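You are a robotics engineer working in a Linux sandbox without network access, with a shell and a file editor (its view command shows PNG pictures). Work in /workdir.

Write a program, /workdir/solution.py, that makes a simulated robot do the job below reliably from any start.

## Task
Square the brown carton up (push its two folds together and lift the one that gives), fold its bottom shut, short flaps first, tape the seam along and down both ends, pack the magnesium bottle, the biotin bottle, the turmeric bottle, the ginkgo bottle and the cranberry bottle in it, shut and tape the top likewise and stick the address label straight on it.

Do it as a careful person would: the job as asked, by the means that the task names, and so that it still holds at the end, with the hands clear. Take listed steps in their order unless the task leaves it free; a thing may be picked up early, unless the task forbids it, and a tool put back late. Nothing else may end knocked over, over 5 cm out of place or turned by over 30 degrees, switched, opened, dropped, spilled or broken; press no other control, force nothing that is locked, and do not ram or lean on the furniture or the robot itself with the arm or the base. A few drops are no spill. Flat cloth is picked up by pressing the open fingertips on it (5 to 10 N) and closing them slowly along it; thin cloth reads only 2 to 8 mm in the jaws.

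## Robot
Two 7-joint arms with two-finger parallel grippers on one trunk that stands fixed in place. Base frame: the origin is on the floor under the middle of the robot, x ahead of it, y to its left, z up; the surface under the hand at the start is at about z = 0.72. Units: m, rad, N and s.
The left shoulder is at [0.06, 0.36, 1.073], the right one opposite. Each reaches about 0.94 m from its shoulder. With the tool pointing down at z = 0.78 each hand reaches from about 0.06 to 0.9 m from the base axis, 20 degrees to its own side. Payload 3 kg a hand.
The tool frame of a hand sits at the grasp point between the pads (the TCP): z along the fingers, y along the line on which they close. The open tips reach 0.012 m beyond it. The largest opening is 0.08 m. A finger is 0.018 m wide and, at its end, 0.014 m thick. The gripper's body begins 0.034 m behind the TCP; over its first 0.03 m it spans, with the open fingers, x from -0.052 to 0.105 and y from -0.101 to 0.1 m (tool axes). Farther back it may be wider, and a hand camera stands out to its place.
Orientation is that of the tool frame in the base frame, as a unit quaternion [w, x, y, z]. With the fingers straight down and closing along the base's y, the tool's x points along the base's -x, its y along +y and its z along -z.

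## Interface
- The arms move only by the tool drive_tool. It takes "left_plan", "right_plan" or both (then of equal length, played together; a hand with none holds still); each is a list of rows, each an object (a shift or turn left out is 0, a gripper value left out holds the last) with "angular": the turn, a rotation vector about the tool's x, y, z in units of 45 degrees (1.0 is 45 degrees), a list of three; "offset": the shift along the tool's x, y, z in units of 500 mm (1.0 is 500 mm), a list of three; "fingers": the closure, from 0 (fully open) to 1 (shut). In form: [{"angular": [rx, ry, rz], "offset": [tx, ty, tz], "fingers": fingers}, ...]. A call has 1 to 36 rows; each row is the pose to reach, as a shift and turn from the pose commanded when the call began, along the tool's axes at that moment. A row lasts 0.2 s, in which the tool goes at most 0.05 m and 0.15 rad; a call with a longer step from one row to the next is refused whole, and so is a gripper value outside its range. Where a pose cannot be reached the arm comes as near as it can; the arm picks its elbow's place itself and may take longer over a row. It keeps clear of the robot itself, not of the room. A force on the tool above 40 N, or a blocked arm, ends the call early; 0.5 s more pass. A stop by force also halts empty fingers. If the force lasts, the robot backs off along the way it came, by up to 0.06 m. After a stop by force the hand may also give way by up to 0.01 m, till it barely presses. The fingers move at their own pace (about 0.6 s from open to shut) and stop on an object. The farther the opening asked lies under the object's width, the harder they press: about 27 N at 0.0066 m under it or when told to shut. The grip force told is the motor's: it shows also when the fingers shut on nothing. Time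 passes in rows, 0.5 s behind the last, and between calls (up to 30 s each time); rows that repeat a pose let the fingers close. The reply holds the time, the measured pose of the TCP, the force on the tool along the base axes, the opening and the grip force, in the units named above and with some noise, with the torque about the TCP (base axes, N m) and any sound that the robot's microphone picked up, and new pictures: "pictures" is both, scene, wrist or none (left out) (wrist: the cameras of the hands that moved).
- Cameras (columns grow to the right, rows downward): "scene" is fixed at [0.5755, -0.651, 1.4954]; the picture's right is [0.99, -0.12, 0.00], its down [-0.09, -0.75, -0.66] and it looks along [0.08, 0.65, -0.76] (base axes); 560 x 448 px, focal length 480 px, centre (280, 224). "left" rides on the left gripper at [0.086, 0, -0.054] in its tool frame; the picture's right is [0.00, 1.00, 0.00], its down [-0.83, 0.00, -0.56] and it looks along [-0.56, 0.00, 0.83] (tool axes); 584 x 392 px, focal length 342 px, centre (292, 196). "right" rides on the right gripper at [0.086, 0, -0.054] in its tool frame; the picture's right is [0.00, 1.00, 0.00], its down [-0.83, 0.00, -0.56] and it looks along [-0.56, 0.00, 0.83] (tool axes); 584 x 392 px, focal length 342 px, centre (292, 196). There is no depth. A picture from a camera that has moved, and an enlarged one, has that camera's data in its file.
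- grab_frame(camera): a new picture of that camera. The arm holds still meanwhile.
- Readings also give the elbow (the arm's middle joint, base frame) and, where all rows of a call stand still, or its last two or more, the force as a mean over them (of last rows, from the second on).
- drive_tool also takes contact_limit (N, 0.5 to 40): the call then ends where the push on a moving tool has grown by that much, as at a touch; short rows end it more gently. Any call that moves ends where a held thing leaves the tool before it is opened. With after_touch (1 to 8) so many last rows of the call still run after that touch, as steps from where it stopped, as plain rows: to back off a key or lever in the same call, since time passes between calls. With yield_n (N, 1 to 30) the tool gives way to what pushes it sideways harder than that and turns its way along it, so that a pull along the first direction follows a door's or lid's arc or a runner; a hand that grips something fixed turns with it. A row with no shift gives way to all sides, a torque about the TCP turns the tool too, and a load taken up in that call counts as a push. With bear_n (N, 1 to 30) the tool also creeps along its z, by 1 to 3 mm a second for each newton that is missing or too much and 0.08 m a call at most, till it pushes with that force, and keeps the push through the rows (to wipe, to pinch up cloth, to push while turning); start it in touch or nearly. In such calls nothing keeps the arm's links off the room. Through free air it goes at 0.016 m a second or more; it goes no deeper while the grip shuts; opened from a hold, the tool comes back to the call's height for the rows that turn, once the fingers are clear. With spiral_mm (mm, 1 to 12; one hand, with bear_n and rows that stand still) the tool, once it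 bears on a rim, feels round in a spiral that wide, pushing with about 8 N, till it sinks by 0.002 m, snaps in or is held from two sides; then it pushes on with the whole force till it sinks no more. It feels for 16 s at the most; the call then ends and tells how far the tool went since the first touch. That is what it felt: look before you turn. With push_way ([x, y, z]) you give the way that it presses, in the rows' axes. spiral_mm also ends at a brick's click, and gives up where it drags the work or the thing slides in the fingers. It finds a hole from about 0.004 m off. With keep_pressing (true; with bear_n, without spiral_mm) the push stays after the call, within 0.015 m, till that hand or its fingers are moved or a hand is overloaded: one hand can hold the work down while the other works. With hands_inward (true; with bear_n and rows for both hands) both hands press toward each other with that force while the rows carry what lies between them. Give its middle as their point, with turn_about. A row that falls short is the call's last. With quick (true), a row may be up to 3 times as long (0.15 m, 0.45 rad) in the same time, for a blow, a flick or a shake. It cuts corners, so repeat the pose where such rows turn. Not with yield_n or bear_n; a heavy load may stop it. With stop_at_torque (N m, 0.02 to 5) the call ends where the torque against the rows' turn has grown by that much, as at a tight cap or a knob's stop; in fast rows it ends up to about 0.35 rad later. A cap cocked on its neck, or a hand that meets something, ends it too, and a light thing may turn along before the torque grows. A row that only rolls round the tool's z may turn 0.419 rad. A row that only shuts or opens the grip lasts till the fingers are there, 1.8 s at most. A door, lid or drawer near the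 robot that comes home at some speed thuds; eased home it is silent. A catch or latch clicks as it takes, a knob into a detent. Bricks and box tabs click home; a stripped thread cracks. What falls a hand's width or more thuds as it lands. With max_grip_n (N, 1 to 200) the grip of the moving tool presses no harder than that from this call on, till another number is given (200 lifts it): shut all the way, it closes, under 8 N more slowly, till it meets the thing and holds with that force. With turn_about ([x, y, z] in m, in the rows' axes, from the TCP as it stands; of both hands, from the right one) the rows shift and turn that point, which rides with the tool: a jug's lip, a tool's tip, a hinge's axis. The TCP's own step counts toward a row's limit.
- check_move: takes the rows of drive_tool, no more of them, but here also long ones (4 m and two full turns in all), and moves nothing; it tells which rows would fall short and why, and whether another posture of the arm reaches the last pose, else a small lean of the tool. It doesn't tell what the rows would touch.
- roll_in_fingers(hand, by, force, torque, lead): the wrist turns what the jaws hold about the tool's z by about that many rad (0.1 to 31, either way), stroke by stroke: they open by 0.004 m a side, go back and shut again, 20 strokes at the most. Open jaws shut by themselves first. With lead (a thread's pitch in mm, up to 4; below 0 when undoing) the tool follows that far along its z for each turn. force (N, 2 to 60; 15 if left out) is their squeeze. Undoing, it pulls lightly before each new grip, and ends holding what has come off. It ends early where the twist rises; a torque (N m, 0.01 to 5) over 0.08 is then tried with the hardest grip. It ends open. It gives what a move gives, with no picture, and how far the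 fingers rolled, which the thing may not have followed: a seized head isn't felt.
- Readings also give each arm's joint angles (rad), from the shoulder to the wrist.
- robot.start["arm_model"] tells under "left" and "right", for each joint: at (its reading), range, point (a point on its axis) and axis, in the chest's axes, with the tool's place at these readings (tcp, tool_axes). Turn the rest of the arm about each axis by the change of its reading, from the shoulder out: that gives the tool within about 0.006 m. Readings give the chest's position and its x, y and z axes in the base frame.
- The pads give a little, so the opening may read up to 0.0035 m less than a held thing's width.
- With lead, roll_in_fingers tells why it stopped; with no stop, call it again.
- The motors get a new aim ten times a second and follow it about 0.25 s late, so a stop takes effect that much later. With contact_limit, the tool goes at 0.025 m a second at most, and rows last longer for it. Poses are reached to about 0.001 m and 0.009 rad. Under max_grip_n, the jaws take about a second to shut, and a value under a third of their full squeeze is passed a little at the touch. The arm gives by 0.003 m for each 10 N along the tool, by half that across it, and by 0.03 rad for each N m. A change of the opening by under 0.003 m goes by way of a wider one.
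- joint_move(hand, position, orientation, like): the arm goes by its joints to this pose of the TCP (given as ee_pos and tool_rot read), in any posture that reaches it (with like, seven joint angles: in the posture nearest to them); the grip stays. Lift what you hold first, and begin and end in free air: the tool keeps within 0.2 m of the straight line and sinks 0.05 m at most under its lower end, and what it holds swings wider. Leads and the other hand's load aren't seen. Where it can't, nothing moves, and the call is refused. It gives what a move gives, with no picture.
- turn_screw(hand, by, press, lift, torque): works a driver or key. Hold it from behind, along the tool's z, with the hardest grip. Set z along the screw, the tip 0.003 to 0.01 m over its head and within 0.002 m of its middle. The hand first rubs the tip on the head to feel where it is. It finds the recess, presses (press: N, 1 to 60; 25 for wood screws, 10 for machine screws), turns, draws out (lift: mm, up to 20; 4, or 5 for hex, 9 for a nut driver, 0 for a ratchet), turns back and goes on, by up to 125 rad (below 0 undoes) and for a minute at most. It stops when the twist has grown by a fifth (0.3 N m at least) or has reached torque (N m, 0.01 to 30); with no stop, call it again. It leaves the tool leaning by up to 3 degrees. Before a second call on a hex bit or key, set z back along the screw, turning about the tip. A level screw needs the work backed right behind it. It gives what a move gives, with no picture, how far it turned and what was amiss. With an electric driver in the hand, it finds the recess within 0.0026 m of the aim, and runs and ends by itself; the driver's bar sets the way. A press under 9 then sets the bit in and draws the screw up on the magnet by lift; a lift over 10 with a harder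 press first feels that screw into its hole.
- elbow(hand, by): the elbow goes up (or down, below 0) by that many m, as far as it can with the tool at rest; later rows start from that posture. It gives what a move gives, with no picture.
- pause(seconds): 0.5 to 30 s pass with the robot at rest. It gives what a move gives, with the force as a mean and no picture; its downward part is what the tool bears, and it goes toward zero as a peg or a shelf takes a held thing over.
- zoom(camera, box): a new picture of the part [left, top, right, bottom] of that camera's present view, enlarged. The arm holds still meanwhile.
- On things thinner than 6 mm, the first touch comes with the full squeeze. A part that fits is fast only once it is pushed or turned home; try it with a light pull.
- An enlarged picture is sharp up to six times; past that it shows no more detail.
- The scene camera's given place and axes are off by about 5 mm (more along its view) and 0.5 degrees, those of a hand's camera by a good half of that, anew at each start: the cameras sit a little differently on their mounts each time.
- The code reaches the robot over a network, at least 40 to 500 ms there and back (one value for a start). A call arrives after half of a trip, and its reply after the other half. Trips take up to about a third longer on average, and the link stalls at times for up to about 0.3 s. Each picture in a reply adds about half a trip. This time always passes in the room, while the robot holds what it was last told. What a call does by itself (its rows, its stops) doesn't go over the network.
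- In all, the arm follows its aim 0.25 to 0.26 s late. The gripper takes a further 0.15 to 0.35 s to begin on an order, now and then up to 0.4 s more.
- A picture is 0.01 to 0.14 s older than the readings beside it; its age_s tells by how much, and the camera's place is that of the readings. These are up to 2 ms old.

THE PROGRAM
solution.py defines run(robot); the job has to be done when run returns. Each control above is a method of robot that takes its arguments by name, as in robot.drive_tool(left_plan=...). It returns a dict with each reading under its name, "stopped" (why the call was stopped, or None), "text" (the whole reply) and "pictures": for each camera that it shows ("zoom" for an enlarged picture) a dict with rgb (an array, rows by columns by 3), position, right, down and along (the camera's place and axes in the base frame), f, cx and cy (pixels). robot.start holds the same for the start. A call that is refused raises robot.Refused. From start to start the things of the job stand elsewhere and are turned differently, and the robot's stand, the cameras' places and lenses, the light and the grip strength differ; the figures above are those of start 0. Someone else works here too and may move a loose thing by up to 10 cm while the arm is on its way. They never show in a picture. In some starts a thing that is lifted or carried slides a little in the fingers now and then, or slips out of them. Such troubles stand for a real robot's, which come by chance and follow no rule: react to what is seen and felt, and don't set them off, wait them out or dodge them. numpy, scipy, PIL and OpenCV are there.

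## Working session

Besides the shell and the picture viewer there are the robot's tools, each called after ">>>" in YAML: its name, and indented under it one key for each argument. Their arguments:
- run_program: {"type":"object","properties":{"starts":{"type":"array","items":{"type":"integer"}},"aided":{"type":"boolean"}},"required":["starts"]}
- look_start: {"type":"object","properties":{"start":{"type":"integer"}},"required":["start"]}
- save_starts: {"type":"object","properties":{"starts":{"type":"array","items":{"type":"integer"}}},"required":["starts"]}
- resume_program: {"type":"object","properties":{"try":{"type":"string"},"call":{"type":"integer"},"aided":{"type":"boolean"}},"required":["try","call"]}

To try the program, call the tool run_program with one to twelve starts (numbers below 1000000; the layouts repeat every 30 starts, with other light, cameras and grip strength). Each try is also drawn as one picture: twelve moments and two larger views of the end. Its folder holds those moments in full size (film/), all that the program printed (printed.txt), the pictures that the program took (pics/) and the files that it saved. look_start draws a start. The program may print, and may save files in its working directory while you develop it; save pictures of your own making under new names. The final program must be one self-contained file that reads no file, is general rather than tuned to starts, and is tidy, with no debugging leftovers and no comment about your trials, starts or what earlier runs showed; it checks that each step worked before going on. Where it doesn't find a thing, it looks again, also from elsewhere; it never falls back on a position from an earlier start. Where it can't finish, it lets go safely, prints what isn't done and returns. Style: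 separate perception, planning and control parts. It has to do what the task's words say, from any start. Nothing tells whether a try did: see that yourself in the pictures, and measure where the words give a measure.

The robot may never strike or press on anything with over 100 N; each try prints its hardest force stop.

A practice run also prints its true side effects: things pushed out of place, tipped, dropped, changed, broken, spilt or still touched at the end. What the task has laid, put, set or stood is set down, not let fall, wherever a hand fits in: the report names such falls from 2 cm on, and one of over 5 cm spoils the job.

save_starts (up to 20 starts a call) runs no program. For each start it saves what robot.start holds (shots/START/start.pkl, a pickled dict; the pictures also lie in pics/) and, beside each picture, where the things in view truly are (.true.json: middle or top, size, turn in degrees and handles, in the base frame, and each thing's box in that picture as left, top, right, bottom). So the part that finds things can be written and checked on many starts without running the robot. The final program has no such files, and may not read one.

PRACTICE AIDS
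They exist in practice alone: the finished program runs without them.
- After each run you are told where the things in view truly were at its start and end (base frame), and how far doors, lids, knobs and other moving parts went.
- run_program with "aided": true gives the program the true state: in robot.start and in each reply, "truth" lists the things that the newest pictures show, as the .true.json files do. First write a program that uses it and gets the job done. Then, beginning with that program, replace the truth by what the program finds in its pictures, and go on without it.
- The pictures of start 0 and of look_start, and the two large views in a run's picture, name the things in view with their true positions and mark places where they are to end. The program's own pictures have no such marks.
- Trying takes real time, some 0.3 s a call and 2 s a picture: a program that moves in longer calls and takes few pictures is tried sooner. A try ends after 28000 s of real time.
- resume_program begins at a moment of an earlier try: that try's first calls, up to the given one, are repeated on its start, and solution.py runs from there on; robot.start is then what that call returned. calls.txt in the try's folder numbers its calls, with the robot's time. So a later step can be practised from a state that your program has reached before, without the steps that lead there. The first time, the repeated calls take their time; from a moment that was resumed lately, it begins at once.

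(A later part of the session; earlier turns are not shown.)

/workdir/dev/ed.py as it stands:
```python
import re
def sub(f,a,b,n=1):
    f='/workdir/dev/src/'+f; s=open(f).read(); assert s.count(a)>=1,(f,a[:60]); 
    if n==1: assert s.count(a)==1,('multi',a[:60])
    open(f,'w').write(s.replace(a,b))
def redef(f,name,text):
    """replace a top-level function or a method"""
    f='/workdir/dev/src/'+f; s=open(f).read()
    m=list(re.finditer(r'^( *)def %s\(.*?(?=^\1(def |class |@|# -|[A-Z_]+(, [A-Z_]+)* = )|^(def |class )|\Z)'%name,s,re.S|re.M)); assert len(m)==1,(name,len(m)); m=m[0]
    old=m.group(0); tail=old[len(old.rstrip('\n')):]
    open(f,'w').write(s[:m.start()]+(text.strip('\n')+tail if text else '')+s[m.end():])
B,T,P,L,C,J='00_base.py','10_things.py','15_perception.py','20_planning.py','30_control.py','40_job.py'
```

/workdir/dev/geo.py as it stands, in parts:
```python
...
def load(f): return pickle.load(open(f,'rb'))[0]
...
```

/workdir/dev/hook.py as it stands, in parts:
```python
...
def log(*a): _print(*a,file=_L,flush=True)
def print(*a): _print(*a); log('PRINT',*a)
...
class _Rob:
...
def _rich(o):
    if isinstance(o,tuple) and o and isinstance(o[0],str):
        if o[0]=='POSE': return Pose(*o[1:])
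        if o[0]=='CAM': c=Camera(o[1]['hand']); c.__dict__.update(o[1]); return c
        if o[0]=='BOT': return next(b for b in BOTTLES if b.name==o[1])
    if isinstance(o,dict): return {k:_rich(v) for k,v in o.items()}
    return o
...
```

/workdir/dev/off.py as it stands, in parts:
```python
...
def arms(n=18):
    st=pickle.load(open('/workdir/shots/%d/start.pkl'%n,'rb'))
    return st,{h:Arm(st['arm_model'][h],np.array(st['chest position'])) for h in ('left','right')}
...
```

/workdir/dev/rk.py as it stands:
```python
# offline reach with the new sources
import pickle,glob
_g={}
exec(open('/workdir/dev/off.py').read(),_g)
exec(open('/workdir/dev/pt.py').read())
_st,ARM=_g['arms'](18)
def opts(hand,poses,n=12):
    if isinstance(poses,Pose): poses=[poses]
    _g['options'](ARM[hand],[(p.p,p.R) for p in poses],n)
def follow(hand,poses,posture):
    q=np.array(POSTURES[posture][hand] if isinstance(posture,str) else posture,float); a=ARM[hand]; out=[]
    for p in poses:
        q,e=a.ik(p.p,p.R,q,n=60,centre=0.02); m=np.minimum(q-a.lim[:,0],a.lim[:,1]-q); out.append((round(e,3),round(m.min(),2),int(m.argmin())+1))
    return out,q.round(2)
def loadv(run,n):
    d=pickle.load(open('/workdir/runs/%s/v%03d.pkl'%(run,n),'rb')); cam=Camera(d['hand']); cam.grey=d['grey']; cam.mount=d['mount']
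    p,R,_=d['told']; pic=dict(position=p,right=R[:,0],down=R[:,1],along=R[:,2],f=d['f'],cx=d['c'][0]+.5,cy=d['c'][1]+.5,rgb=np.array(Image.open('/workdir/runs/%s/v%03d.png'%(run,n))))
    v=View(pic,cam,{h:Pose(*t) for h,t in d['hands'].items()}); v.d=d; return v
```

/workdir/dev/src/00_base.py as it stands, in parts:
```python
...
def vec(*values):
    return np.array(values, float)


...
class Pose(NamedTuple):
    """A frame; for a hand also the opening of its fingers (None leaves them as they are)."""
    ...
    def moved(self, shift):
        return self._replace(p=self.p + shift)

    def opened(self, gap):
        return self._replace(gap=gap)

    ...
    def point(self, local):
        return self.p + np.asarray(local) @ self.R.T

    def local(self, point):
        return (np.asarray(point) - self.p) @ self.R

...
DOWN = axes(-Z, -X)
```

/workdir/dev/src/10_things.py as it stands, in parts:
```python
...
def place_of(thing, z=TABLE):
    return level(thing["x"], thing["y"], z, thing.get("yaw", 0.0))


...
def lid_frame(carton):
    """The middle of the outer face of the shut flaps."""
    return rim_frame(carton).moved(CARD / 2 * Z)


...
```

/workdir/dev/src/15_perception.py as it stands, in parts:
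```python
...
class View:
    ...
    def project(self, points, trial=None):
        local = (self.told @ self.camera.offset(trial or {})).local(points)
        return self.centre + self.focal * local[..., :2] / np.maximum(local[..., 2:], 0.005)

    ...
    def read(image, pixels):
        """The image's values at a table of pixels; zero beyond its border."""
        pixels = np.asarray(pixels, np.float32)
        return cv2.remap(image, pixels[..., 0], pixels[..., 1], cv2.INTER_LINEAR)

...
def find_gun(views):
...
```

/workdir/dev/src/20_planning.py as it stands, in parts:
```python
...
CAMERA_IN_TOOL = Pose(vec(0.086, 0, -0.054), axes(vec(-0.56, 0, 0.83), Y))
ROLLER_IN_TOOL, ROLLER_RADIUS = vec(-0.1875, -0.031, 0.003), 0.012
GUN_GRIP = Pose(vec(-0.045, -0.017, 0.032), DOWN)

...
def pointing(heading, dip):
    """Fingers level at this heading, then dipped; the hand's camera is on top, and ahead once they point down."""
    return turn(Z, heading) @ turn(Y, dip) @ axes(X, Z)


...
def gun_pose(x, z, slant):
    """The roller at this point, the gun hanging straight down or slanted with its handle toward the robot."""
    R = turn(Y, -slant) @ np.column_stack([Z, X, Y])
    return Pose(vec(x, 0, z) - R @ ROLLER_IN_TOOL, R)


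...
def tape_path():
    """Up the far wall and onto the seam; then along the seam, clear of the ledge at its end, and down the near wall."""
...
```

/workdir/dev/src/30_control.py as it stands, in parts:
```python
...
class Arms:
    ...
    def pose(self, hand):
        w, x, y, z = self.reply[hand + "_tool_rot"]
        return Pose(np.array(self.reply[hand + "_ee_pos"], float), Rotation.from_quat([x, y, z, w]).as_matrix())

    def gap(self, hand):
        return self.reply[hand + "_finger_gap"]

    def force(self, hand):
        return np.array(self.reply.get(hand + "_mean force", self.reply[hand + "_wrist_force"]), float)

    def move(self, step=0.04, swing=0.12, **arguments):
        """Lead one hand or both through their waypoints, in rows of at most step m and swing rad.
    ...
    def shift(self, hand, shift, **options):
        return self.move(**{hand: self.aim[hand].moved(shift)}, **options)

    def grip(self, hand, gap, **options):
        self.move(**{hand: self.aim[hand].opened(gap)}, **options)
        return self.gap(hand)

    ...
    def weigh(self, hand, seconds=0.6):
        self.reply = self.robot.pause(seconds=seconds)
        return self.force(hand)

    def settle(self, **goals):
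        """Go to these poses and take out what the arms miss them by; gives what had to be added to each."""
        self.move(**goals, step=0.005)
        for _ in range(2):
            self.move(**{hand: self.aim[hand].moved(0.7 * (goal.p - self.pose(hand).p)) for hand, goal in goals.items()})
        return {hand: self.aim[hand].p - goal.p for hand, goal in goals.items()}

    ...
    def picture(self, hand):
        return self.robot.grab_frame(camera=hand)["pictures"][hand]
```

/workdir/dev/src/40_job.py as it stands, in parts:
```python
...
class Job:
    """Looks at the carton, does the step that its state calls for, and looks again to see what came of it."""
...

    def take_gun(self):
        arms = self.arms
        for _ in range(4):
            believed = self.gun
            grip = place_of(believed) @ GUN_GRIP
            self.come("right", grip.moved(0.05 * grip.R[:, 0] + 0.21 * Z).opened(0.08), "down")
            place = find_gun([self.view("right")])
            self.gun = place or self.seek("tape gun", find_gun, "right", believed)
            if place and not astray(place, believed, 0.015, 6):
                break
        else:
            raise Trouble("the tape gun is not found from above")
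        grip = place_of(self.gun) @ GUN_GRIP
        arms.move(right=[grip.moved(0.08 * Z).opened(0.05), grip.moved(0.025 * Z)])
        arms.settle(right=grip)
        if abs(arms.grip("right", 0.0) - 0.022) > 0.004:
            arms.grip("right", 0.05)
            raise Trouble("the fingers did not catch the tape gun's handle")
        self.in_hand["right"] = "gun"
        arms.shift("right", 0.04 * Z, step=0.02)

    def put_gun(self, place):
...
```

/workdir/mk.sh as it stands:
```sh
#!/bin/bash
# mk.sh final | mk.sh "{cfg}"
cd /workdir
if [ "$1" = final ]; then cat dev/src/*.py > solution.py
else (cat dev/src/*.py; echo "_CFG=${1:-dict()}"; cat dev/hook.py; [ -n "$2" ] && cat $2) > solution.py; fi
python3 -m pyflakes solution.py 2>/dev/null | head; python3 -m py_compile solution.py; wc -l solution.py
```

```bash
cd /workdir; for s in 2 3 5 6 7 8 9 10; do awk -v s=$s '/roll_along|tape:/{c="."; if($0~/rip/)c="r"; if($0~/snap/)c="S"; if($0~/pause tape/)printf "\n%s %s ",s,$1; printf "%s",c}' runs/067_start$s/trace.txt | cut -c1-80; done | grep "^[0-9]"; for s in 0 2 3 4 5 6 7 8 9 10; do echo -n "$s: "; grep -o "^\(left\|right\)_grasp_force: [0-9.]*" runs/067_start$s/calls.txt | head -1; awk '/roll_along/{n++; if(n<9) printf "%s ",substr($0,index($0,"] g")+3,6)}' runs/067_start$s/trace.txt; echo; done; head -c 600 runs/067_start9/calls.txt; grep -n "find_gun" runs/067_start9/log.txt | head -3
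```

```text
2 175 ..r..r.r.r....rr.r.....rrrrrrrr....r...r......r.S...
2 398 .r....r.r.r.....rrr...rr.rrr..rrr........r.r.r.S.
3 178 ..r..r..r..r..r.rrr.....rrrrrrr...........r.r..r.S...
3 402 ..r..r.r..r....rrr...rrrrrrrr.......r..r..r.S.
5 177 ..r..r.r.r....rrr....rr.rrr.rr.........r.r.r.S....
5 262 ...r.r.rr.........rr.r...r..rrrrrrr........r...r.r.S....
5 353 .r....r.r.r....rrr......r.rrrrrrr........r.r.r..S....
5 441 ..r..r.r.r....rrr....rrrrrrrr........r..r.r..S....
5 526 .r...r.r.r....rrr.....rrrrrrrr......r...r..r..S.
6 208 ....r..r.r.r....rr.r...r...rrrrrrr.......r..r..r.S....
6 485 ..r..r.r.r......rr.r.
7 158 ...................................................................
7 260 ..........................................................................
7 375 ..........................................................................
7 484 ..........................................................................
7 596 ..............................
8 157 .r...r.rr...........r.rr....r..rrrrrrr........r..r.r.S....
8 385 ..r..r.r..r....rrr....
8 437 .r...r.r.r.....rrr....
8 489 ..r..r.r..r......rrr...rrrrrrrr.......r.r..r..S.
9 176 ..........................................................................
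9 306 .....................................
9 374 ..........................................................................
9 508 ..........................................................................
9 629 ..........................................................................
10 159 .............................................................
10 255 ........................................................................
10 362 ...................................
10 428 .........................................................................
0: 0.0222 0.0222 0.0216 0.0216 0.0216 0.0217 0.0217 0.0223 
2: 0.0220 0.0220 0.0220 0.0220 0.0220 0.0220 0.0220 0.0220 
3: 0.0219 0.0219 0.0219 0.0220 0.0220 0.0220 0.0223 0.0223 
4: 0.0219 0.0221 0.0221 0.0221 0.0221 0.0221 0.0221 0.0221 
5: 0.0221 0.0221 0.0221 0.0221 0.0221 0.0221 0.0222 0.0222 
6: 0.0218 0.0218 0.0218 0.0218 0.0218 0.0218 0.0218 0.0218 
7: 0.0223 0.0223 0.0224 0.0224 0.0227 0.0228 0.0228 0.0227 
8: 0.0216 0.0216 0.0216 0.0216 0.0216 0.0216 0.0216 0.0216 
9: 0.0223 0.0223 0.0224 0.0225 0.0224 0.0224 0.0225 0.0225 
10: 0.0224 0.0223 0.0224 0.0224 0.0225 0.0226 0.0226 0.0226 
1 1.4 s drive_tool
2 1.4 s grab_frame
3 1.6 s grab_frame
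4 5.2 s drive_tool
5 5.2 s grab_frame
6 5.5 s grab_frame
7 7.9 s drive_tool
8 7.9 s grab_frame
9 9.4 s drive_tool
10 11.8 s drive_tool
11 13.9 s drive_tool
12 14.0 s grab_frame
13 14.2 s grab_frame
14 16.3 s drive_tool
15 20.5 s joint_move
16 22.4 s drive_tool
17 22.5 s grab_frame
18 24.2 s drive_tool
19 25.4 s drive_tool
20 27.0 s drive_tool
21 28.8 s drive_tool
22 32.6 s drive_tool
23 34.1 s drive_tool
24 35.3 s drive_tool
25 36.6 s drive_tool
26 38.0 s drive_tool
27 41.9 s joint_move
28 43.4 s drive_tool
29 44.9 s drive_tool
30 45.0 s2:  find_gun 8 red tape gun x=0.809 y=-0.402 yaw=11 err [ 1. -0.]
29:  find_gun 166 red tape gun x=0.808 y=-0.401 yaw=11 
36:  find_gun 296 red tape gun x=0.808 y=-0.399 yaw=11 
```

```bash
cd /workdir; cat > dev/x_tape.py <<'E'

def run(robot):
    global _R
    _R=_Rob(robot); s=Job(_R); s.__dict__.update(_rich(_pk.load(open('/workdir/runs/067_start9/state156.pkl','rb')))); arms=s.arms; _R.n=176
    s.carton.update(x=0.658,y=-0.122,yaw=1.0); lid=lid_frame(s.carton); first,second=tape_path(); x0=first[0].x
    def rep(tag):
        r=arms.reply; rp=lid.local(arms.pose('right').point(ROLLER_IN_TOOL))
        log(tag,'x%.1f z%.1f'%((rp[0]-x0)*1000,rp[2]*1000),'F',(arms.force('right')-w).round(1),'T',np.round(r['right_ft_torque'],2),'gap %.4f'%arms.gap('right'),r['right_grasp_force'],[l for l in r['text'].split('\n') if 'heard' in l])
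    def shot(n,box=(150,60,430,250)): _Im.fromarray(robot.zoom(camera='right',box=list(box))['pictures']['zoom']['rgb']).save('z%s.png'%n)
    w=arms.weigh('right',1.0); rep('free'); _Im.fromarray(arms.picture('right')['rgb']).save('full.png')
    for d in (0.004,0.0,-0.002,-0.004,-0.006,-0.008,-0.010,-0.012):
        arms.move(right=lid@gun_pose(x0+d,-0.042,0),step=0.003); arms.weigh('right',0.6); rep('d%.0f'%(d*1000))
    _Im.fromarray(arms.picture('right')['rgb']).save('full2.png')
    _Im.fromarray(robot.zoom(camera='scene',box=[300,80,500,280])['pictures']['zoom']['rgb']).save('zs.png')
E
./mk.sh "dict()" dev/x_tape.py
```

```text
1828 solution.py
```

>>> resume_program:
  try: "067_start9"
  call: 176
  aided: true

```text
start 9: the program ran to its end; ended at 338 s after 20 calls; force stops 0; side effects: order carton back bottom is still touched; order carton front bottom is still touched; order gun is still touched; picture: runs/068_start9/film.png
truly, at the start (base frame, m): brown carton middle [0.684, -0.042, 0.722], turned -71.0 degrees; magnesium bottle middle [0.606, 0.123, 0.764], turned -65.0 degrees; brown carton inside top [0.637, -0.058, 0.798], turned -71.0 degrees; biotin bottle middle [0.704, 0.239, 0.758], turned -109.0 degrees; turmeric bottle middle [0.715, 0.125, 0.763], turned -65.0 degrees; ginkgo bottle middle [0.79, 0.197, 0.761], turned -81.0 degrees; cranberry bottle middle [0.866, 0.064, 0.762], turned -100.0 degrees; address label middle [0.913, 0.213, 0.795], turned -111.0 degrees; display hook middle [0.721, 0.363, 0.755], turned -90.0 degrees; stand post middle [0.815, 0.375, 0.809], turned -90.0 degrees; brown carton back bottom flap middle [0.643, -0.214, 0.731], turned to 0.0 degrees (shut 90.0, open 0.0);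 display hook middle [0.721, 0.415, 0.755], turned -90.0 degrees; brown carton right bottom flap middle [0.657, -0.241, 0.724], turned to -0.0 degrees (shut 90.0, open 0.0); brown carton front bottom flap middle [0.595, -0.072, 0.722], turned to 0.0 degrees (shut 90.0, open 0.0); brown carton left bottom flap middle [0.589, -0.043, 0.728], turned to 0.0 degrees (shut 90.0, open 0.0); display hook middle [0.721, 0.467, 0.755], turned -90.0 degrees
truly, at the end (base frame, m): brown carton middle [0.658, -0.047, 0.851], turned -179.0 degrees; magnesium bottle middle [0.606, 0.123, 0.764], turned -65.0 degrees; brown carton inside top [0.66, -0.123, 0.901], turned -179.0 degrees; biotin bottle middle [0.704, 0.239, 0.758], turned -109.0 degrees; turmeric bottle middle [0.715, 0.125, 0.763], turned -65.0 degrees; ginkgo bottle middle [0.79, 0.197, 0.761], turned -81.0 degrees; cranberry bottle middle [0.595, 0.226, 0.762], turned -99.0 degrees; address label middle [0.913, 0.213, 0.795], turned -111.0 degrees; brown carton right bottom flap middle [0.588, -0.126, 0.903], turned to 89.7 degrees (shut 90.0, open 0.0); brown carton back bottom flap middle [0.655, -0.162, 0.907], turned to 89.6 degrees (shut 90.0, open 0.0); brown carton front bottom flap middle [0.659, -0.085, 0.907], turned to 90.0 degrees (shut 90.0, open 0.0); red tape gun middle [0.82, -0.105, 1.016], turned 79.0 degrees; brown carton right wall middle [0.55, -0.126, 0.851], turned to 87.8 degrees (shut 90.0, open 0.0); brown carton left bottom flap middle [0.726, -0.121, 0.903], turned to 89.7 degrees (shut 90.0, open 0.0); brown carton back wall middle [0.656, -0.2, 0.851], turned to 92.2 degrees (shut 90.0, open 0.0); brown carton left wall middle [0.764, -0.122, 0.851], turned to 87.8 degrees (shut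 90.0, open 0.0)
truly, parts that move: brown carton back bottom flap turns from 90 (shut) to 0 (open) degrees: 0 at the start, -1.5 to 89.6 on the way, 89.6 at the end; brown carton right bottom flap turns from 90 (shut) to 0 (open) degrees: -0 at the start, -0 to 92.3 on the way, 89.7 at the end; brown carton front bottom flap turns from 90 (shut) to 0 (open) degrees: 0 at the start, -1.5 to 90 on the way, 90 at the end; brown carton left bottom flap turns from 90 (shut) to 0 (open) degrees: 0 at the start, -0.1 to 91.3 on the way, 89.7 at the end; brown carton left wall turns from 90 (shut) to 0 (open) degrees: 2 at the start, 2 to 87.9 on the way, 87.8 at the end; brown carton back wall turns from 90 (shut) to 0 (open) degrees: 178 at the start, 45 to 178 on the way, 92.2 at the end; brown carton right wall turns from 90 (shut) to 0 (open) degrees: 2 at the start, 2 to 135 on the way, 87.8 at the end; brown carton left top flap turns from 90 (shut) to 0 (open) degrees: 0 at the start, 0 to 0 on the way, 0 at the end
```

```bash
cd /workdir; cat runs/068_start9/log.txt; python3 -c "
from PIL import Image
a=[Image.open('/workdir/runs/068_start9/%s.png'%n).convert('RGB') for n in ('full2','zs')]
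a[1]=a[1].resize((392,392)); W=sum(i.width for i in a); o=Image.new('RGB',(W,392)); x=0
for i in a: o.paste(i,(x,0)); x+=i.width
o.save('viz/a.png')"
```

```text
free x13.7 z-50.6 F [0. 0. 0.] T [-0.12  0.09  0.01] gap 0.0221 19.4 []
d4 x5.9 z-39.9 F [ 0.1 -0.3  0.1] T [-0.11  0.05  0.01] gap 0.0221 20.4 []
d0 x3.4 z-39.6 F [ 1.3 -0.2  0.4] T [-0.08 -0.15 -0.1 ] gap 0.0221 20.0 []
d-2 x2.8 z-40.2 F [ 2.8 -0.4  0.2] T [-0.1  -0.39 -0.18] gap 0.0221 19.7 []
d-4 x1.8 z-40.8 F [ 3.5 -0.2 -0. ] T [-0.08 -0.5  -0.24] gap 0.0221 20.1 []
d-6 x0.3 z-39.8 F [ 3.6 -0.2  0.5] T [-0.1  -0.54 -0.24] gap 0.0219 19.9 []
d-8 x-2.0 z-40.1 F [ 3.6 -0.1  0.2] T [-0.05 -0.58 -0.25] gap 0.0223 20.3 []
d-10 x-3.2 z-40.6 F [4.1 0.1 0.2] T [-0.06 -0.56 -0.27] gap 0.0226 20.3 []
d-12 x-6.1 z-39.7 F [ 4.   0.3 -0.1] T [ 0.   -0.59 -0.32] gap 0.0230 19.9 []
```

View /workdir/viz/a.png

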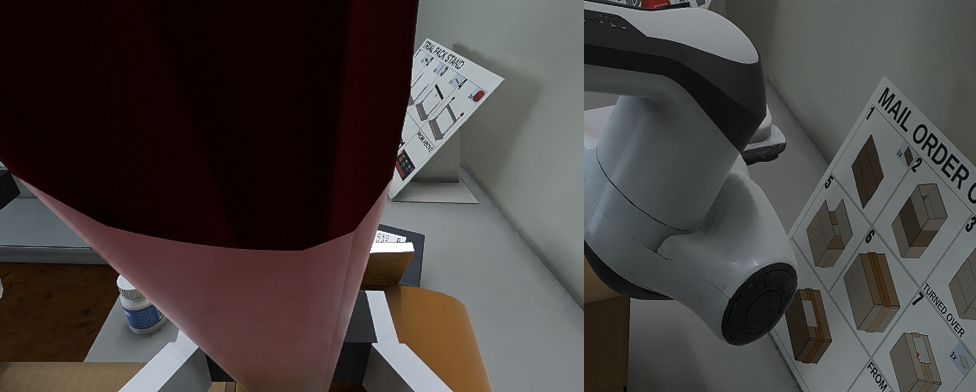

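```bash
cd /workdir; cat > /tmp/t3.py <<'E'
exec(open('/workdir/dev/rk.py').read())
v=loadv('067_start9',166); g=find_gun([v]); P=place_of(g)
outs=[]
for z in (0.044,):
    xs,ys=np.arange(-0.17,0.19,0.0004),np.arange(0.09,-0.11,-0.0004)
    pts=np.dstack([*np.meshgrid(xs,ys),np.full((len(ys),len(xs)),z)])
    im=v.read(v.rgb,v.project(P.point(pts))); im=np.clip((im/255)**0.6*255,0,255).astype(np.uint8).copy()
    for x in np.arange(-0.16,0.19,0.02):
        c=int((x+0.17)/0.0004); cv2.line(im,(c,0),(c,8),(255,255,0)); cv2.putText(im,'%.0f'%(x*1000),(c-12,20),0,.35,(255,255,0))
    for y in np.arange(-0.1,0.09,0.02):
        r=int((0.09-y)/0.0004); cv2.line(im,(0,r),(8,r),(255,255,0)); cv2.putText(im,'%.0f'%(y*1000),(10,r+4),0,.35,(255,255,0))
    outs.append(im)
Image.fromarray(np.vstack(outs)).save('/workdir/viz/a.png'); print(P.local(v.told.p))
E
python3 /tmp/t3.py
```

```text
[-0.181 -0.021  0.297]
```

View /workdir/viz/a.png

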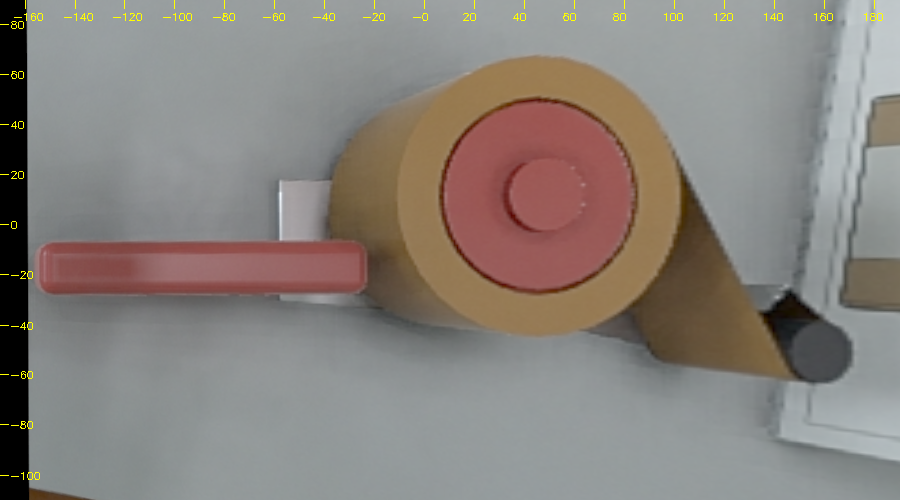

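```bash
cd /workdir; cat > /tmp/e3.py <<'E'
exec(open('/workdir/dev/ed.py').read())
sub(L,"vec(-0.1875, -0.031, 0.003)","vec(-0.1725, -0.031, 0.003)")
sub(L,"GUN_GRIP = Pose(vec(-0.045, -0.017, 0.032), DOWN)","GUN_GRIP = Pose(vec(-0.03, -0.017, 0.032), DOWN)")
sub(J,'''        arms.move(right=[grip.moved(0.08 * Z).opened(0.05), grip.moved(0.025 * Z)])
        arms.settle(right=grip)
''','''        behind = grip.moved(0.013 * grip.R[:, 0])
        arms.move(right=[behind.moved(0.08 * Z).opened(0.05), behind.moved(0.025 * Z)])
        arms.settle(right=behind)
        arms.grip("right", 0.028)
        arms.shift("right", -0.018 * grip.R[:, 0], step=0.004)
''')
sub(J,'''    def take_gun(self):
''','''    def take_gun(self):
        """Grip the handle with one finger against the roll, which braces the gun against twisting in the fingers."""
''')
sub(J,'''        arms.grip("right", 0.05)
        self.in_hand["right"], self.gun = None, place
        arms.shift("right", 0.1 * Z)
''','''        arms.grip("right", 0.04)
        self.in_hand["right"], self.gun = None, place
        arms.move(right=[arms.aim["right"].moved(0.008 * grip.R[:, 0] + up * Z) for up in (0.003, 0.1)])
''')
E
python3 /tmp/e3.py; cat > dev/x_tape.py <<'E'

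def run(robot):
    global _R
    _R=_Rob(robot); s=Job(_R); s.__dict__.update(_rich(_pk.load(open('/workdir/runs/067_start9/state156.pkl','rb')))); arms=s.arms; _R.n=176
    s.carton.update(x=0.658,y=-0.122,yaw=1.0,left=90,right=90); lid=lid_frame(s.carton); first,second=tape_path(); x0=first[0].x
    def rep(tag):
        r=arms.reply; rp=lid.local(arms.pose('right').point(ROLLER_IN_TOOL))
        log(tag,'x%.1f z%.1f'%((rp[0]-x0)*1000,rp[2]*1000),'F',(arms.force('right')-w).round(1),'T',np.round(r['right_ft_torque'],2),'gap %.4f'%arms.gap('right'),r['right_grasp_force'],[l for l in r['text'].split('\n') if 'heard' in l])
    def rel():
        arms.picture('right'); t=_R.truth.get('red tape gun'); log('gun in tool',arms.pose('right').local(t['centre'])*1000 if t else None)
    rel()
    arms.move(right=[lid@gun_pose(x0+0.03,-0.048,0),lid@gun_pose(x0+0.03,0.08,0),(lid@gun_pose(x0+0.01,0.08,0)).moved(-0.16*Y)])
    s.put_gun({**s.gun,'x':s.gun['x']+0.015})
    s.take_gun(); rel()
    start=first[0]; above = lid @ gun_pose(start.x + 0.028, 0.08, 0)
    arms.move(right=[arms.aim["right"]._replace(p=vec(0.68, -0.45, above.p[2] - 0.07)),
                         Pose(vec(0.7, -0.4, above.p[2] - 0.03), pointing(90, 90)), above.moved(vec(-0.015, -0.16, 0))])
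    arms.move(right=[lid @ gun_pose(start.x + out, z, 0) for out, z in ((0.028, 0.03), (0.028, start.z), (0.014, start.z))])
    w=arms.weigh('right',1.0); rep('free')
    for d in np.arange(0.004,-0.025,-0.002):
        arms.move(right=lid@gun_pose(x0+d,-0.042,0),step=0.003); h=[l for l in arms.reply['text'].split('\n') if 'heard' in l]; arms.weigh('right',0.6); rep('d%.0f %s'%(d*1000,h))
        if (arms.force('right')-w)[0]>7: break
E
./mk.sh "dict()" dev/x_tape.py
```

```text
1840 solution.py
```

>>> resume_program:
  try: "067_start9"
  call: 176
  aided: true

```text
start 9: the program ran to its end; ended at 390 s after 54 calls; force stops 0; side effects: order carton back bottom is still touched; order carton front bottom is still touched; order gun is still touched; picture: runs/069_start9/film.png
truly, at the start (base frame, m): brown carton middle [0.684, -0.042, 0.722], turned -71.0 degrees; magnesium bottle middle [0.606, 0.123, 0.764], turned -65.0 degrees; brown carton inside top [0.637, -0.058, 0.798], turned -71.0 degrees; biotin bottle middle [0.704, 0.239, 0.758], turned -109.0 degrees; turmeric bottle middle [0.715, 0.125, 0.763], turned -65.0 degrees; ginkgo bottle middle [0.79, 0.197, 0.761], turned -81.0 degrees; cranberry bottle middle [0.866, 0.064, 0.762], turned -100.0 degrees; address label middle [0.913, 0.213, 0.795], turned -111.0 degrees; display hook middle [0.721, 0.363, 0.755], turned -90.0 degrees; stand post middle [0.815, 0.375, 0.809], turned -90.0 degrees; brown carton back bottom flap middle [0.643, -0.214, 0.731], turned to 0.0 degrees (shut 90.0, open 0.0); display hook middle [0.721, 0.415, 0.755], turned -90.0 degrees; brown carton right bottom flap middle [0.657, -0.241, 0.724], turned to -0.0 degrees (shut 90.0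, open 0.0); brown carton front bottom flap middle [0.595, -0.072, 0.722], turned to 0.0 degrees (shut 90.0, open 0.0); brown carton left bottom flap middle [0.589, -0.043, 0.728], turned to 0.0 degrees (shut 90.0, open 0.0); display hook middle [0.721, 0.467, 0.755], turned -90.0 degrees
truly, at the end (base frame, m): brown carton middle [0.658, -0.046, 0.851], turned -179.0 degrees; magnesium bottle middle [0.606, 0.123, 0.764], turned -65.0 degrees; brown carton inside top [0.66, -0.123, 0.901], turned -179.0 degrees; biotin bottle middle [0.704, 0.239, 0.758], turned -109.0 degrees; turmeric bottle middle [0.715, 0.125, 0.763], turned -65.0 degrees; cranberry bottle middle [0.595, 0.226, 0.762], turned -99.0 degrees; address label middle [0.913, 0.213, 0.795], turned -111.0 degrees; brown carton right bottom flap middle [0.588, -0.126, 0.903], turned to 89.7 degrees (shut 90.0, open 0.0); brown carton back bottom flap middle [0.655, -0.162, 0.907], turned to 89.6 degrees (shut 90.0, open 0.0); red tape gun middle [0.808, -0.118, 1.012], turned 23.0 degrees; brown carton front bottom flap middle [0.659, -0.085, 0.907], turned to 90.0 degrees (shut 90.0, open 0.0); brown carton right wall middle [0.55, -0.125, 0.851], turned to 87.7 degrees (shut 90.0, open 0.0); brown carton left bottom flap middle [0.725, -0.121, 0.903], turned to 89.7 degrees (shut 90.0, open 0.0); brown carton back wall middle [0.655, -0.2, 0.851], turned to 92.3 degrees (shut 90.0, open 0.0); brown carton left wall middle [0.764, -0.121, 0.851], turned to 87.7 degrees (shut 90.0, open 0.0); brown carton right top flap middle [0.55, -0.125, 0.761], turned to -0.0 degrees (shut 90.0, open 0.0)
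truly, parts that move: brown carton back bottom flap turns from 90 (shut) to 0 (open) degrees: 0 at the start, 0 to 89.6 on the way, 89.6 at the end; brown carton right bottom flap turns from 90 (shut) to 0 (open) degrees: -0 at the start, -0 to 89.7 on the way, 89.7 at the end; brown carton front bottom flap turns from 90 (shut) to 0 (open) degrees: 0 at the start, 0 to 90 on the way, 90 at the end; brown carton left bottom flap turns from 90 (shut) to 0 (open) degrees: 0 at the start, 0 to 89.7 on the way, 89.7 at the end; brown carton right wall turns from 90 (shut) to 0 (open) degrees: 87.8 at the start, 87.7 to 87.8 on the way, 87.7 at the end; brown carton back wall turns from 90 (shut) to 0 (open) degrees: 92.2 at the start, 92.2 to 92.3 on the way, 92.3 at the end; brown carton left wall turns from 90 (shut) to 0 (open) degrees: 87.8 at the start, 87.7 to 87.8 on the way, 87.7 at the end; brown carton right top flap turns from 90 (shut) to 0 (open) degrees: -0 at the start, -0 to -0 on the way, -0 at the end
```

```bash
cd /workdir; cat runs/069_start9/log.txt | cut -c1-150; grep take_gun runs/069_start9/trace.txt | sed 's/ q\[[^]]*\]//g' | cut -c1-100
```

```text
gun in tool [-41.602  16.949  19.73 ]
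  find_gun 185 red tape gun x=0.842 y=-0.399 yaw=11 err [0. 1.]
  find_gun 187 red tape gun x=0.843 y=-0.399 yaw=11 err [1. 1.]
gun in tool [-27.49   16.971   4.855]
free x12.5 z-50.7 F [0. 0. 0.] T [-0.02  0.09 -0.01] gap 0.0221 19.9 []
d4 [] x2.1 z-43.9 F [ 0.3  0.  -0.3] T [-0.01  0.01  0.  ] gap 0.0221 20.1 []
d2 [] x1.7 z-44.1 F [ 1.  0. -0.] T [-0.03 -0.15 -0.04] gap 0.0221 20.1 []
d0 [] x1.6 z-44.1 F [ 2.5 -0.2 -0.4] T [-0.05 -0.37 -0.05] gap 0.0221 19.7 []
d-2 [] x0.6 z-44.7 F [3.2 0.2 0.1] T [ 0.02 -0.48 -0.09] gap 0.0221 20.4 []
d-4 [] x-1.1 z-44.3 F [ 3.4  0.  -0.3] T [-0.05 -0.5  -0.06] gap 0.0223 19.6 []
d-6 [] x-2.7 z-43.4 F [ 3.7 -0.1 -0.1] T [-0.03 -0.53 -0.07] gap 0.0224 20.0 []
d-8 ['heard: rip'] x-3.8 z-43.5 F [ 4.5 -0.2  0.2] T [-0.02 -0.68 -0.11] gap 0.0225 19.6 []
d-10 [] x-5.7 z-43.1 F [ 4.3 -0.4  0.2] T [-0.11 -0.62 -0.08] gap 0.0224 20.4 []
d-12 [] x-7.5 z-43.8 F [ 4.5 -0.5  0.3] T [-0.12 -0.68 -0.08] gap 0.0226 19.9 []
d-14 [] x-9.0 z-43.6 F [ 4.9 -0.7  0. ] T [-0.08 -0.74 -0.07] gap 0.0230 20.3 []
d-16 [] x-11.2 z-43.4 F [ 4.9 -0.4  0.1] T [-0.1  -0.73 -0.1 ] gap 0.0231 20.4 []
d-18 [] x-13.1 z-43.7 F [ 4.7 -0.5 -0.1] T [-0.13 -0.76 -0.12] gap 0.0230 20.3 []
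d-20 [] x-14.9 z-43.9 F [ 5.  -0.4 -0.2] T [-0.17 -0.74 -0.12] gap 0.0236 20.1 []
d-22 [] x-15.9 z-44.0 F [ 5.6 -0.4  0.1] T [-0.1  -0.83 -0.19] gap 0.0234 20.3 []
d-24 [] x-17.9 z-43.6 F [ 5.9 -0.7  0. ] T [-0.11 -0.88 -0.13] gap 0.0239 20.4 []
188 340 drive take_gun:1449 R [ 0.801 -0.423  0.777] F[ 0.   0.5 -0.7] g0.0502 | 
189 341 drive take_gun:1450 R [ 0.802 -0.424  0.752] F[-0.1  1.1  0.8] g0.0502 | 
190 342 drive take_gun:1450 R [ 0.802 -0.425  0.752] F[ 0.4 -0.1 -0.6] g0.0502 | 
191 343 drive take_gun:1450 R [ 0.804 -0.425  0.752] F[-0.4 -0.1 -0.7] g0.0502 | 
192 344 drive take_gun:1451 R [ 0.804 -0.425  0.752] F[0.4 0.  0.1] g0.0280 | 
193 346 drive take_gun:1452 R [ 0.821 -0.421  0.753] F[-1.1  0.7 -0.2] g0.0279 | 
194 347 drive take_gun:1453 R [ 0.821 -0.421  0.753] F[0.3 0.4 0.8] g0.0221 | 
195 348 drive take_gun:1457 R [ 0.822 -0.421  0.79 ] F[ 0.5 -1.  -4.1] g0.0221 | 
```

```bash
cd /workdir; cat > tr.sh <<'E'
#!/bin/bash
awk -v a=$2 -v b=$3 '$1>=a && $1<=b' /workdir/runs/$1/trace.txt | sed 's/ q\[[^]]*\]//g; s/drive //; s/roll_along:[0-9]*/ra/; s/heard: //; s/stopped in row/STOP/; s/(\(left\|right\) hand): //; s/  */ /g; s/\[ /[/g; s/ \]/]/g' | cut -c1-${4:-110}
E
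chmod +x tr.sh; for s in 0 4 6 8; do echo == $s; grep -n -B2 "PRINT Trying" runs/067_start$s/log.txt | grep -v "^--\|PRINT\|  see\|roll" | cut -c1-130; done; echo; for s in 0 4 6; do grep "left the tool" runs/067_start$s/trace.txt | while read n r; do ./tr.sh 067_start$s $((n-2)) $n 120; echo; done; done; grep -h "40 N" runs/067_start*/trace.txt | sed 's/ q\[[^]]*\]//g' | cut -c1-75
```

```text
== 0
44-STEP pack call 302 t=539 wall 975
45-  find_bottle 305 magnesium bottle x=0.617 y=0.086 yaw=0 err [-1.  1.]
58-  find_bottle 376 cranberry bottle x=0.584 y=0.174 yaw=0 err [-2. -0.]
59-  TEXT 380 take_bottle:1567 heard: thud, thud, thud stopped in row 6 (left hand): the held thing left the tool; the commanded p
== 4
52-  TEXT 353 pack:1594 heard: thud
53-  TEXT 354 pack:1595 stopped in row 3 (left hand): the held thing left the tool; the commanded pose is now the measured one
59-  find_bottle 369 ginkgo bottle x=0.651 y=0.088 yaw=0 err [ 2. -0.]
60-  TEXT 375 pack:1595 heard: thud stopped in row 13 (left hand): the held thing left the tool; the commanded pose is now the mea
65-  find_bottle 387 ginkgo bottle x=0.578 y=0.084 yaw=0 err [-16.  -2.]
66-  find_bottle 389 ginkgo bottle x=0.578 y=0.082 yaw=0 err [-16.  -4.]
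== 6
53-  find_bottle 364 ginkgo bottle x=0.744 y=0.242 yaw=0 err [-0. -1.]
66-  find_gun 442 red tape gun x=0.757 y=-0.424 yaw=8 
67-  TEXT 449 tape:1486 stopped in row 7 (right hand): the held thing left the tool; the commanded pose is now the measured one
75-  TEXT 505 tape:1496 stopped in row 24 (left hand): the force on the tool passed its limit at 40 N (the readings are from after
== 8
54-  TEXT 403 tape:1496 stopped in row 24 (left hand): the force on the tool passed its limit at 40 N (the readings are from after
62-  TEXT 455 tape:1496 stopped in row 24 (left hand): the force on the tool passed its limit at 40 N (the readings are from after

378 660 take_bottle:1562 L [0.583 0.173 0.802] F[-0.9 -0.6 -0.5] g0.0598 | 
379 662 take_bottle:1563 L [0.583 0.173 0.802] F[-0.7 1.4 0.5] g0.0366 | 
380 664 take_bottle:1567 L [0.585 0.172 0.942] F[-0.3 0.3 -0.2] g0.0000 | thud, thud, thud STOP 6 the held thing left th

352 619 take_bottle:1567 L [0.75 0.255 0.951] F[0.8 0.4 -1.] g0.0366 | 
353 622 pack:1594 L [0.639 0.075 0.949] F[-0.5 -0.9 -0.5] g0.0048 | thud
354 623 pack:1595 L [0.639 0.075 0.95] F[0.5 0.7 0.1] g0.0001 | STOP 3 the held thing left the tool; the commanded pose 

373 650 take_bottle:1567 L [0.65 0.088 0.95] F[1.6 0.3 -1.1] g0.0365 | 
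374 654 pack:1594 L [0.64 0.076 0.95] F[-0.4 -0.5 -0.6] g0.0365 | 
375 657 pack:1595 L [0.64 0.076 0.95] F[0.4 -0.3 -0.2] g0.0003 | thud STOP 13 the held thing left the tool; the commande

447 866 take_gun:1449 R [0.714 -0.447 0.752] F[0.6 -0.4 0.] g0.0221 | 
448 868 take_gun:1453 R [0.713 -0.446 0.792] F[0.2 0. -4.] g0.0221 | 
449 870 tape:1486 R [0.69 -0.45 0.969] F[-1.3 -1.1 3.] g0.0001 | STOP 7 the held thing left the tool; the commanded pose

393 680 drive tape:1496 L [ 0.649 -0.047  0.922] F[-2.5  1.1  1. ] g0.0792 
505 974 drive tape:1496 L [ 0.618 -0.042  0.848] F[ 0.8 -0.4  2.3] g0.0800 
625 1120 drive tape:1496 L [ 0.655 -0.035  0.922] F[0.1 0.7 1.8] g0.0798 | 
403 743 drive tape:1496 L [ 0.63  -0.051  0.848] F[ 0.  -0.3  0.4] g0.0799 
455 830 drive tape:1496 L [ 0.628 -0.055  0.848] F[-0.5  0.1  1.5] g0.0800 
339 518 drive tape:1496 L [ 0.655 -0.052  0.922] F[-1.7  0.3  1.9] g0.0790 
```

```bash
cd /workdir; ./tr.sh 067_start0 304 312 100; grep "find_bottle.*magn" runs/067_start0/log.txt; ./tr.sh 067_start6 363 370 100;  grep "find_bottle.*gink" runs/067_start6/log.txt; ./tr.sh 067_start8 401 404; for s in 0 2 3 4 5 6 7 8 9 10; do echo -n "$s: "; grep "^STEP\|^PRINT" runs/067_start$s/log.txt | awk '{printf "%s ", $1=="STEP"? substr($2,1,4) substr($2,length($2)) : "!"}'; echo; done
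```

```text
304 544 come:1210 L [0.619 0.084 0.906] F[0. 0.3 -0.2] g0.0796 | 
306 546 take_bottle:1561 L [0.619 0.085 0.837] F[0.3 -0.4 -0.3] g0.0617 | 
307 548 take_bottle:1562 L [0.619 0.085 0.809] F[0.2 0.7 -0.4] g0.0614 | 
308 549 take_bottle:1563 L [0.619 0.085 0.809] F[-0.3 -0.7 0.1] g0.0000 | 
309 551 take_bottle:1564 L [0.619 0.085 0.809] F[0.7 0.3 0.7] g0.0698 | 
310 552 withdraw:1253 L [0.619 0.086 0.868] F[0.5 0.5 0.] g0.0698 | 
311 554 back_off:1233 L [0.616 0.084 1.082] F[-0.7 -0.3 -1.1] g0.0698 | 
312 556 come:1210 L [0.469 0.034 1.106] F[-0.2 -0.4 -0.1] g0.0801 | 
  find_bottle 8 magnesium bottle x=0.617 y=0.085 yaw=0 err [-1. -0.]
  find_bottle 305 magnesium bottle x=0.617 y=0.086 yaw=0 err [-1.  1.]
  find_bottle 318 magnesium bottle x=0.658 y=0.054 yaw=0 err [-4.  0.]
  find_bottle 320 magnesium bottle x=0.660 y=0.054 yaw=0 err [-2.  0.]
363 680 come:1210 L [0.743 0.243 0.902] F[0.3 -0.3 0.6] g0.0796 | 
365 682 take_bottle:1561 L [0.742 0.243 0.832] F[-0.5 1.1 -1.1] g0.0598 | 
366 684 take_bottle:1562 L [0.742 0.243 0.802] F[-0.5 0. 0.3] g0.0598 | 
367 685 take_bottle:1563 L [0.742 0.243 0.802] F[0.8 -0.3 0.] g0.0001 | 
368 686 take_bottle:1564 L [0.742 0.243 0.802] F[-0.1 -0.3 0.4] g0.0705 | 
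369 688 withdraw:1253 L [0.735 0.243 0.861] F[0.3 -0.1 0.3] g0.0705 | 
370 690 back_off:1233 L [0.734 0.244 1.081] F[0.1 -0.6 -0.9] g0.0705 | 
  find_bottle 8 ginkgo bottle x=0.744 y=0.243 yaw=0 err [-0. -0.]
  find_bottle 364 ginkgo bottle x=0.744 y=0.242 yaw=0 err [-0. -1.]
  find_bottle 377 ginkgo bottle None [0.652, 0.272, 0.761]
  find_bottle 381 ginkgo bottle x=0.652 y=0.272 yaw=0 err [ 0. -0.]
  find_bottle 383 ginkgo bottle x=0.651 y=0.271 yaw=0 err [-1. -1.]
401 736 ra R [0.718 -0.127 1.032] F[1. -0.1 3.2] g0.0217 | rip
402 737 ra R [0.703 -0.125 1.032] F[0.7 -0.3 3.1] g0.0217 | rip
403 743 tape:1496 L [0.63 -0.051 0.848] F[0. -0.3 0.4] g0.0799 | STOP 24 the force on the tool passed its limi
404 744 unload:1238 R [0.704 -0.126 1.052] F[0.7 0.2 -4.6] g0.0217 | 
0: makem drawr drawr pushs squap foldn foldn slide foldt seall tip_r stant spres packk ! packk ! packk ! ! 
2: drawr drawr pushs squap foldn foldn slide foldt seall tip_r stant spres packk shutp sticl Nonee ! 
3: makem drawr pushs squap foldn foldn slide foldt seall tip_r stant spres packk shutp sticl Nonee ! 
4: makem drawr drawr pushs squap foldn foldn slide foldt seall tip_r stant spres packk ! packk ! packk ! packk 
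5: drawr drawr pushs squap foldn foldn slide foldt seall seall seall seall seall seall 
6: drawr drawr drawr drawr pushs squap foldn foldn slide foldt seall tip_r stant spres packk ! packk shutp ! shutp ! seall 
7: drawr pushs squap foldn foldn slide foldt seall seall seall seall seall ! seall 
8: drawr pushs squap foldn foldn slide foldt seall tip_r stant spres packk shutp ! seall ! seall sticl Nonee ! 
9: makem drawr pushs squap foldn foldn slide foldt seall seall ! seall seall seall seall 
10: drawr pushs squap foldn foldn slide foldt seall seall seall ! seall ! ! ! ! ! ! ! ! ! ! ! ! ! ! 
```

```bash
cd /workdir; ls runs/067_start4/v38*.png runs/067_start4/v39*.png | xargs -n1 basename | tr '\n' ' '; python3 -c "
from PIL import Image
a=[Image.open('/workdir/runs/'+n).convert('RGB') for n in ('067_start4/v387.png','067_start6/v381.png')]
o=Image.new('RGB',(584*2,392)); [o.paste(i,(584*k,0)) for k,i in enumerate(a)]; o.save('viz/a.png')"
```

```text
v381.png v382.png v385.png v387.png v389.png v398.png v399.png 
```

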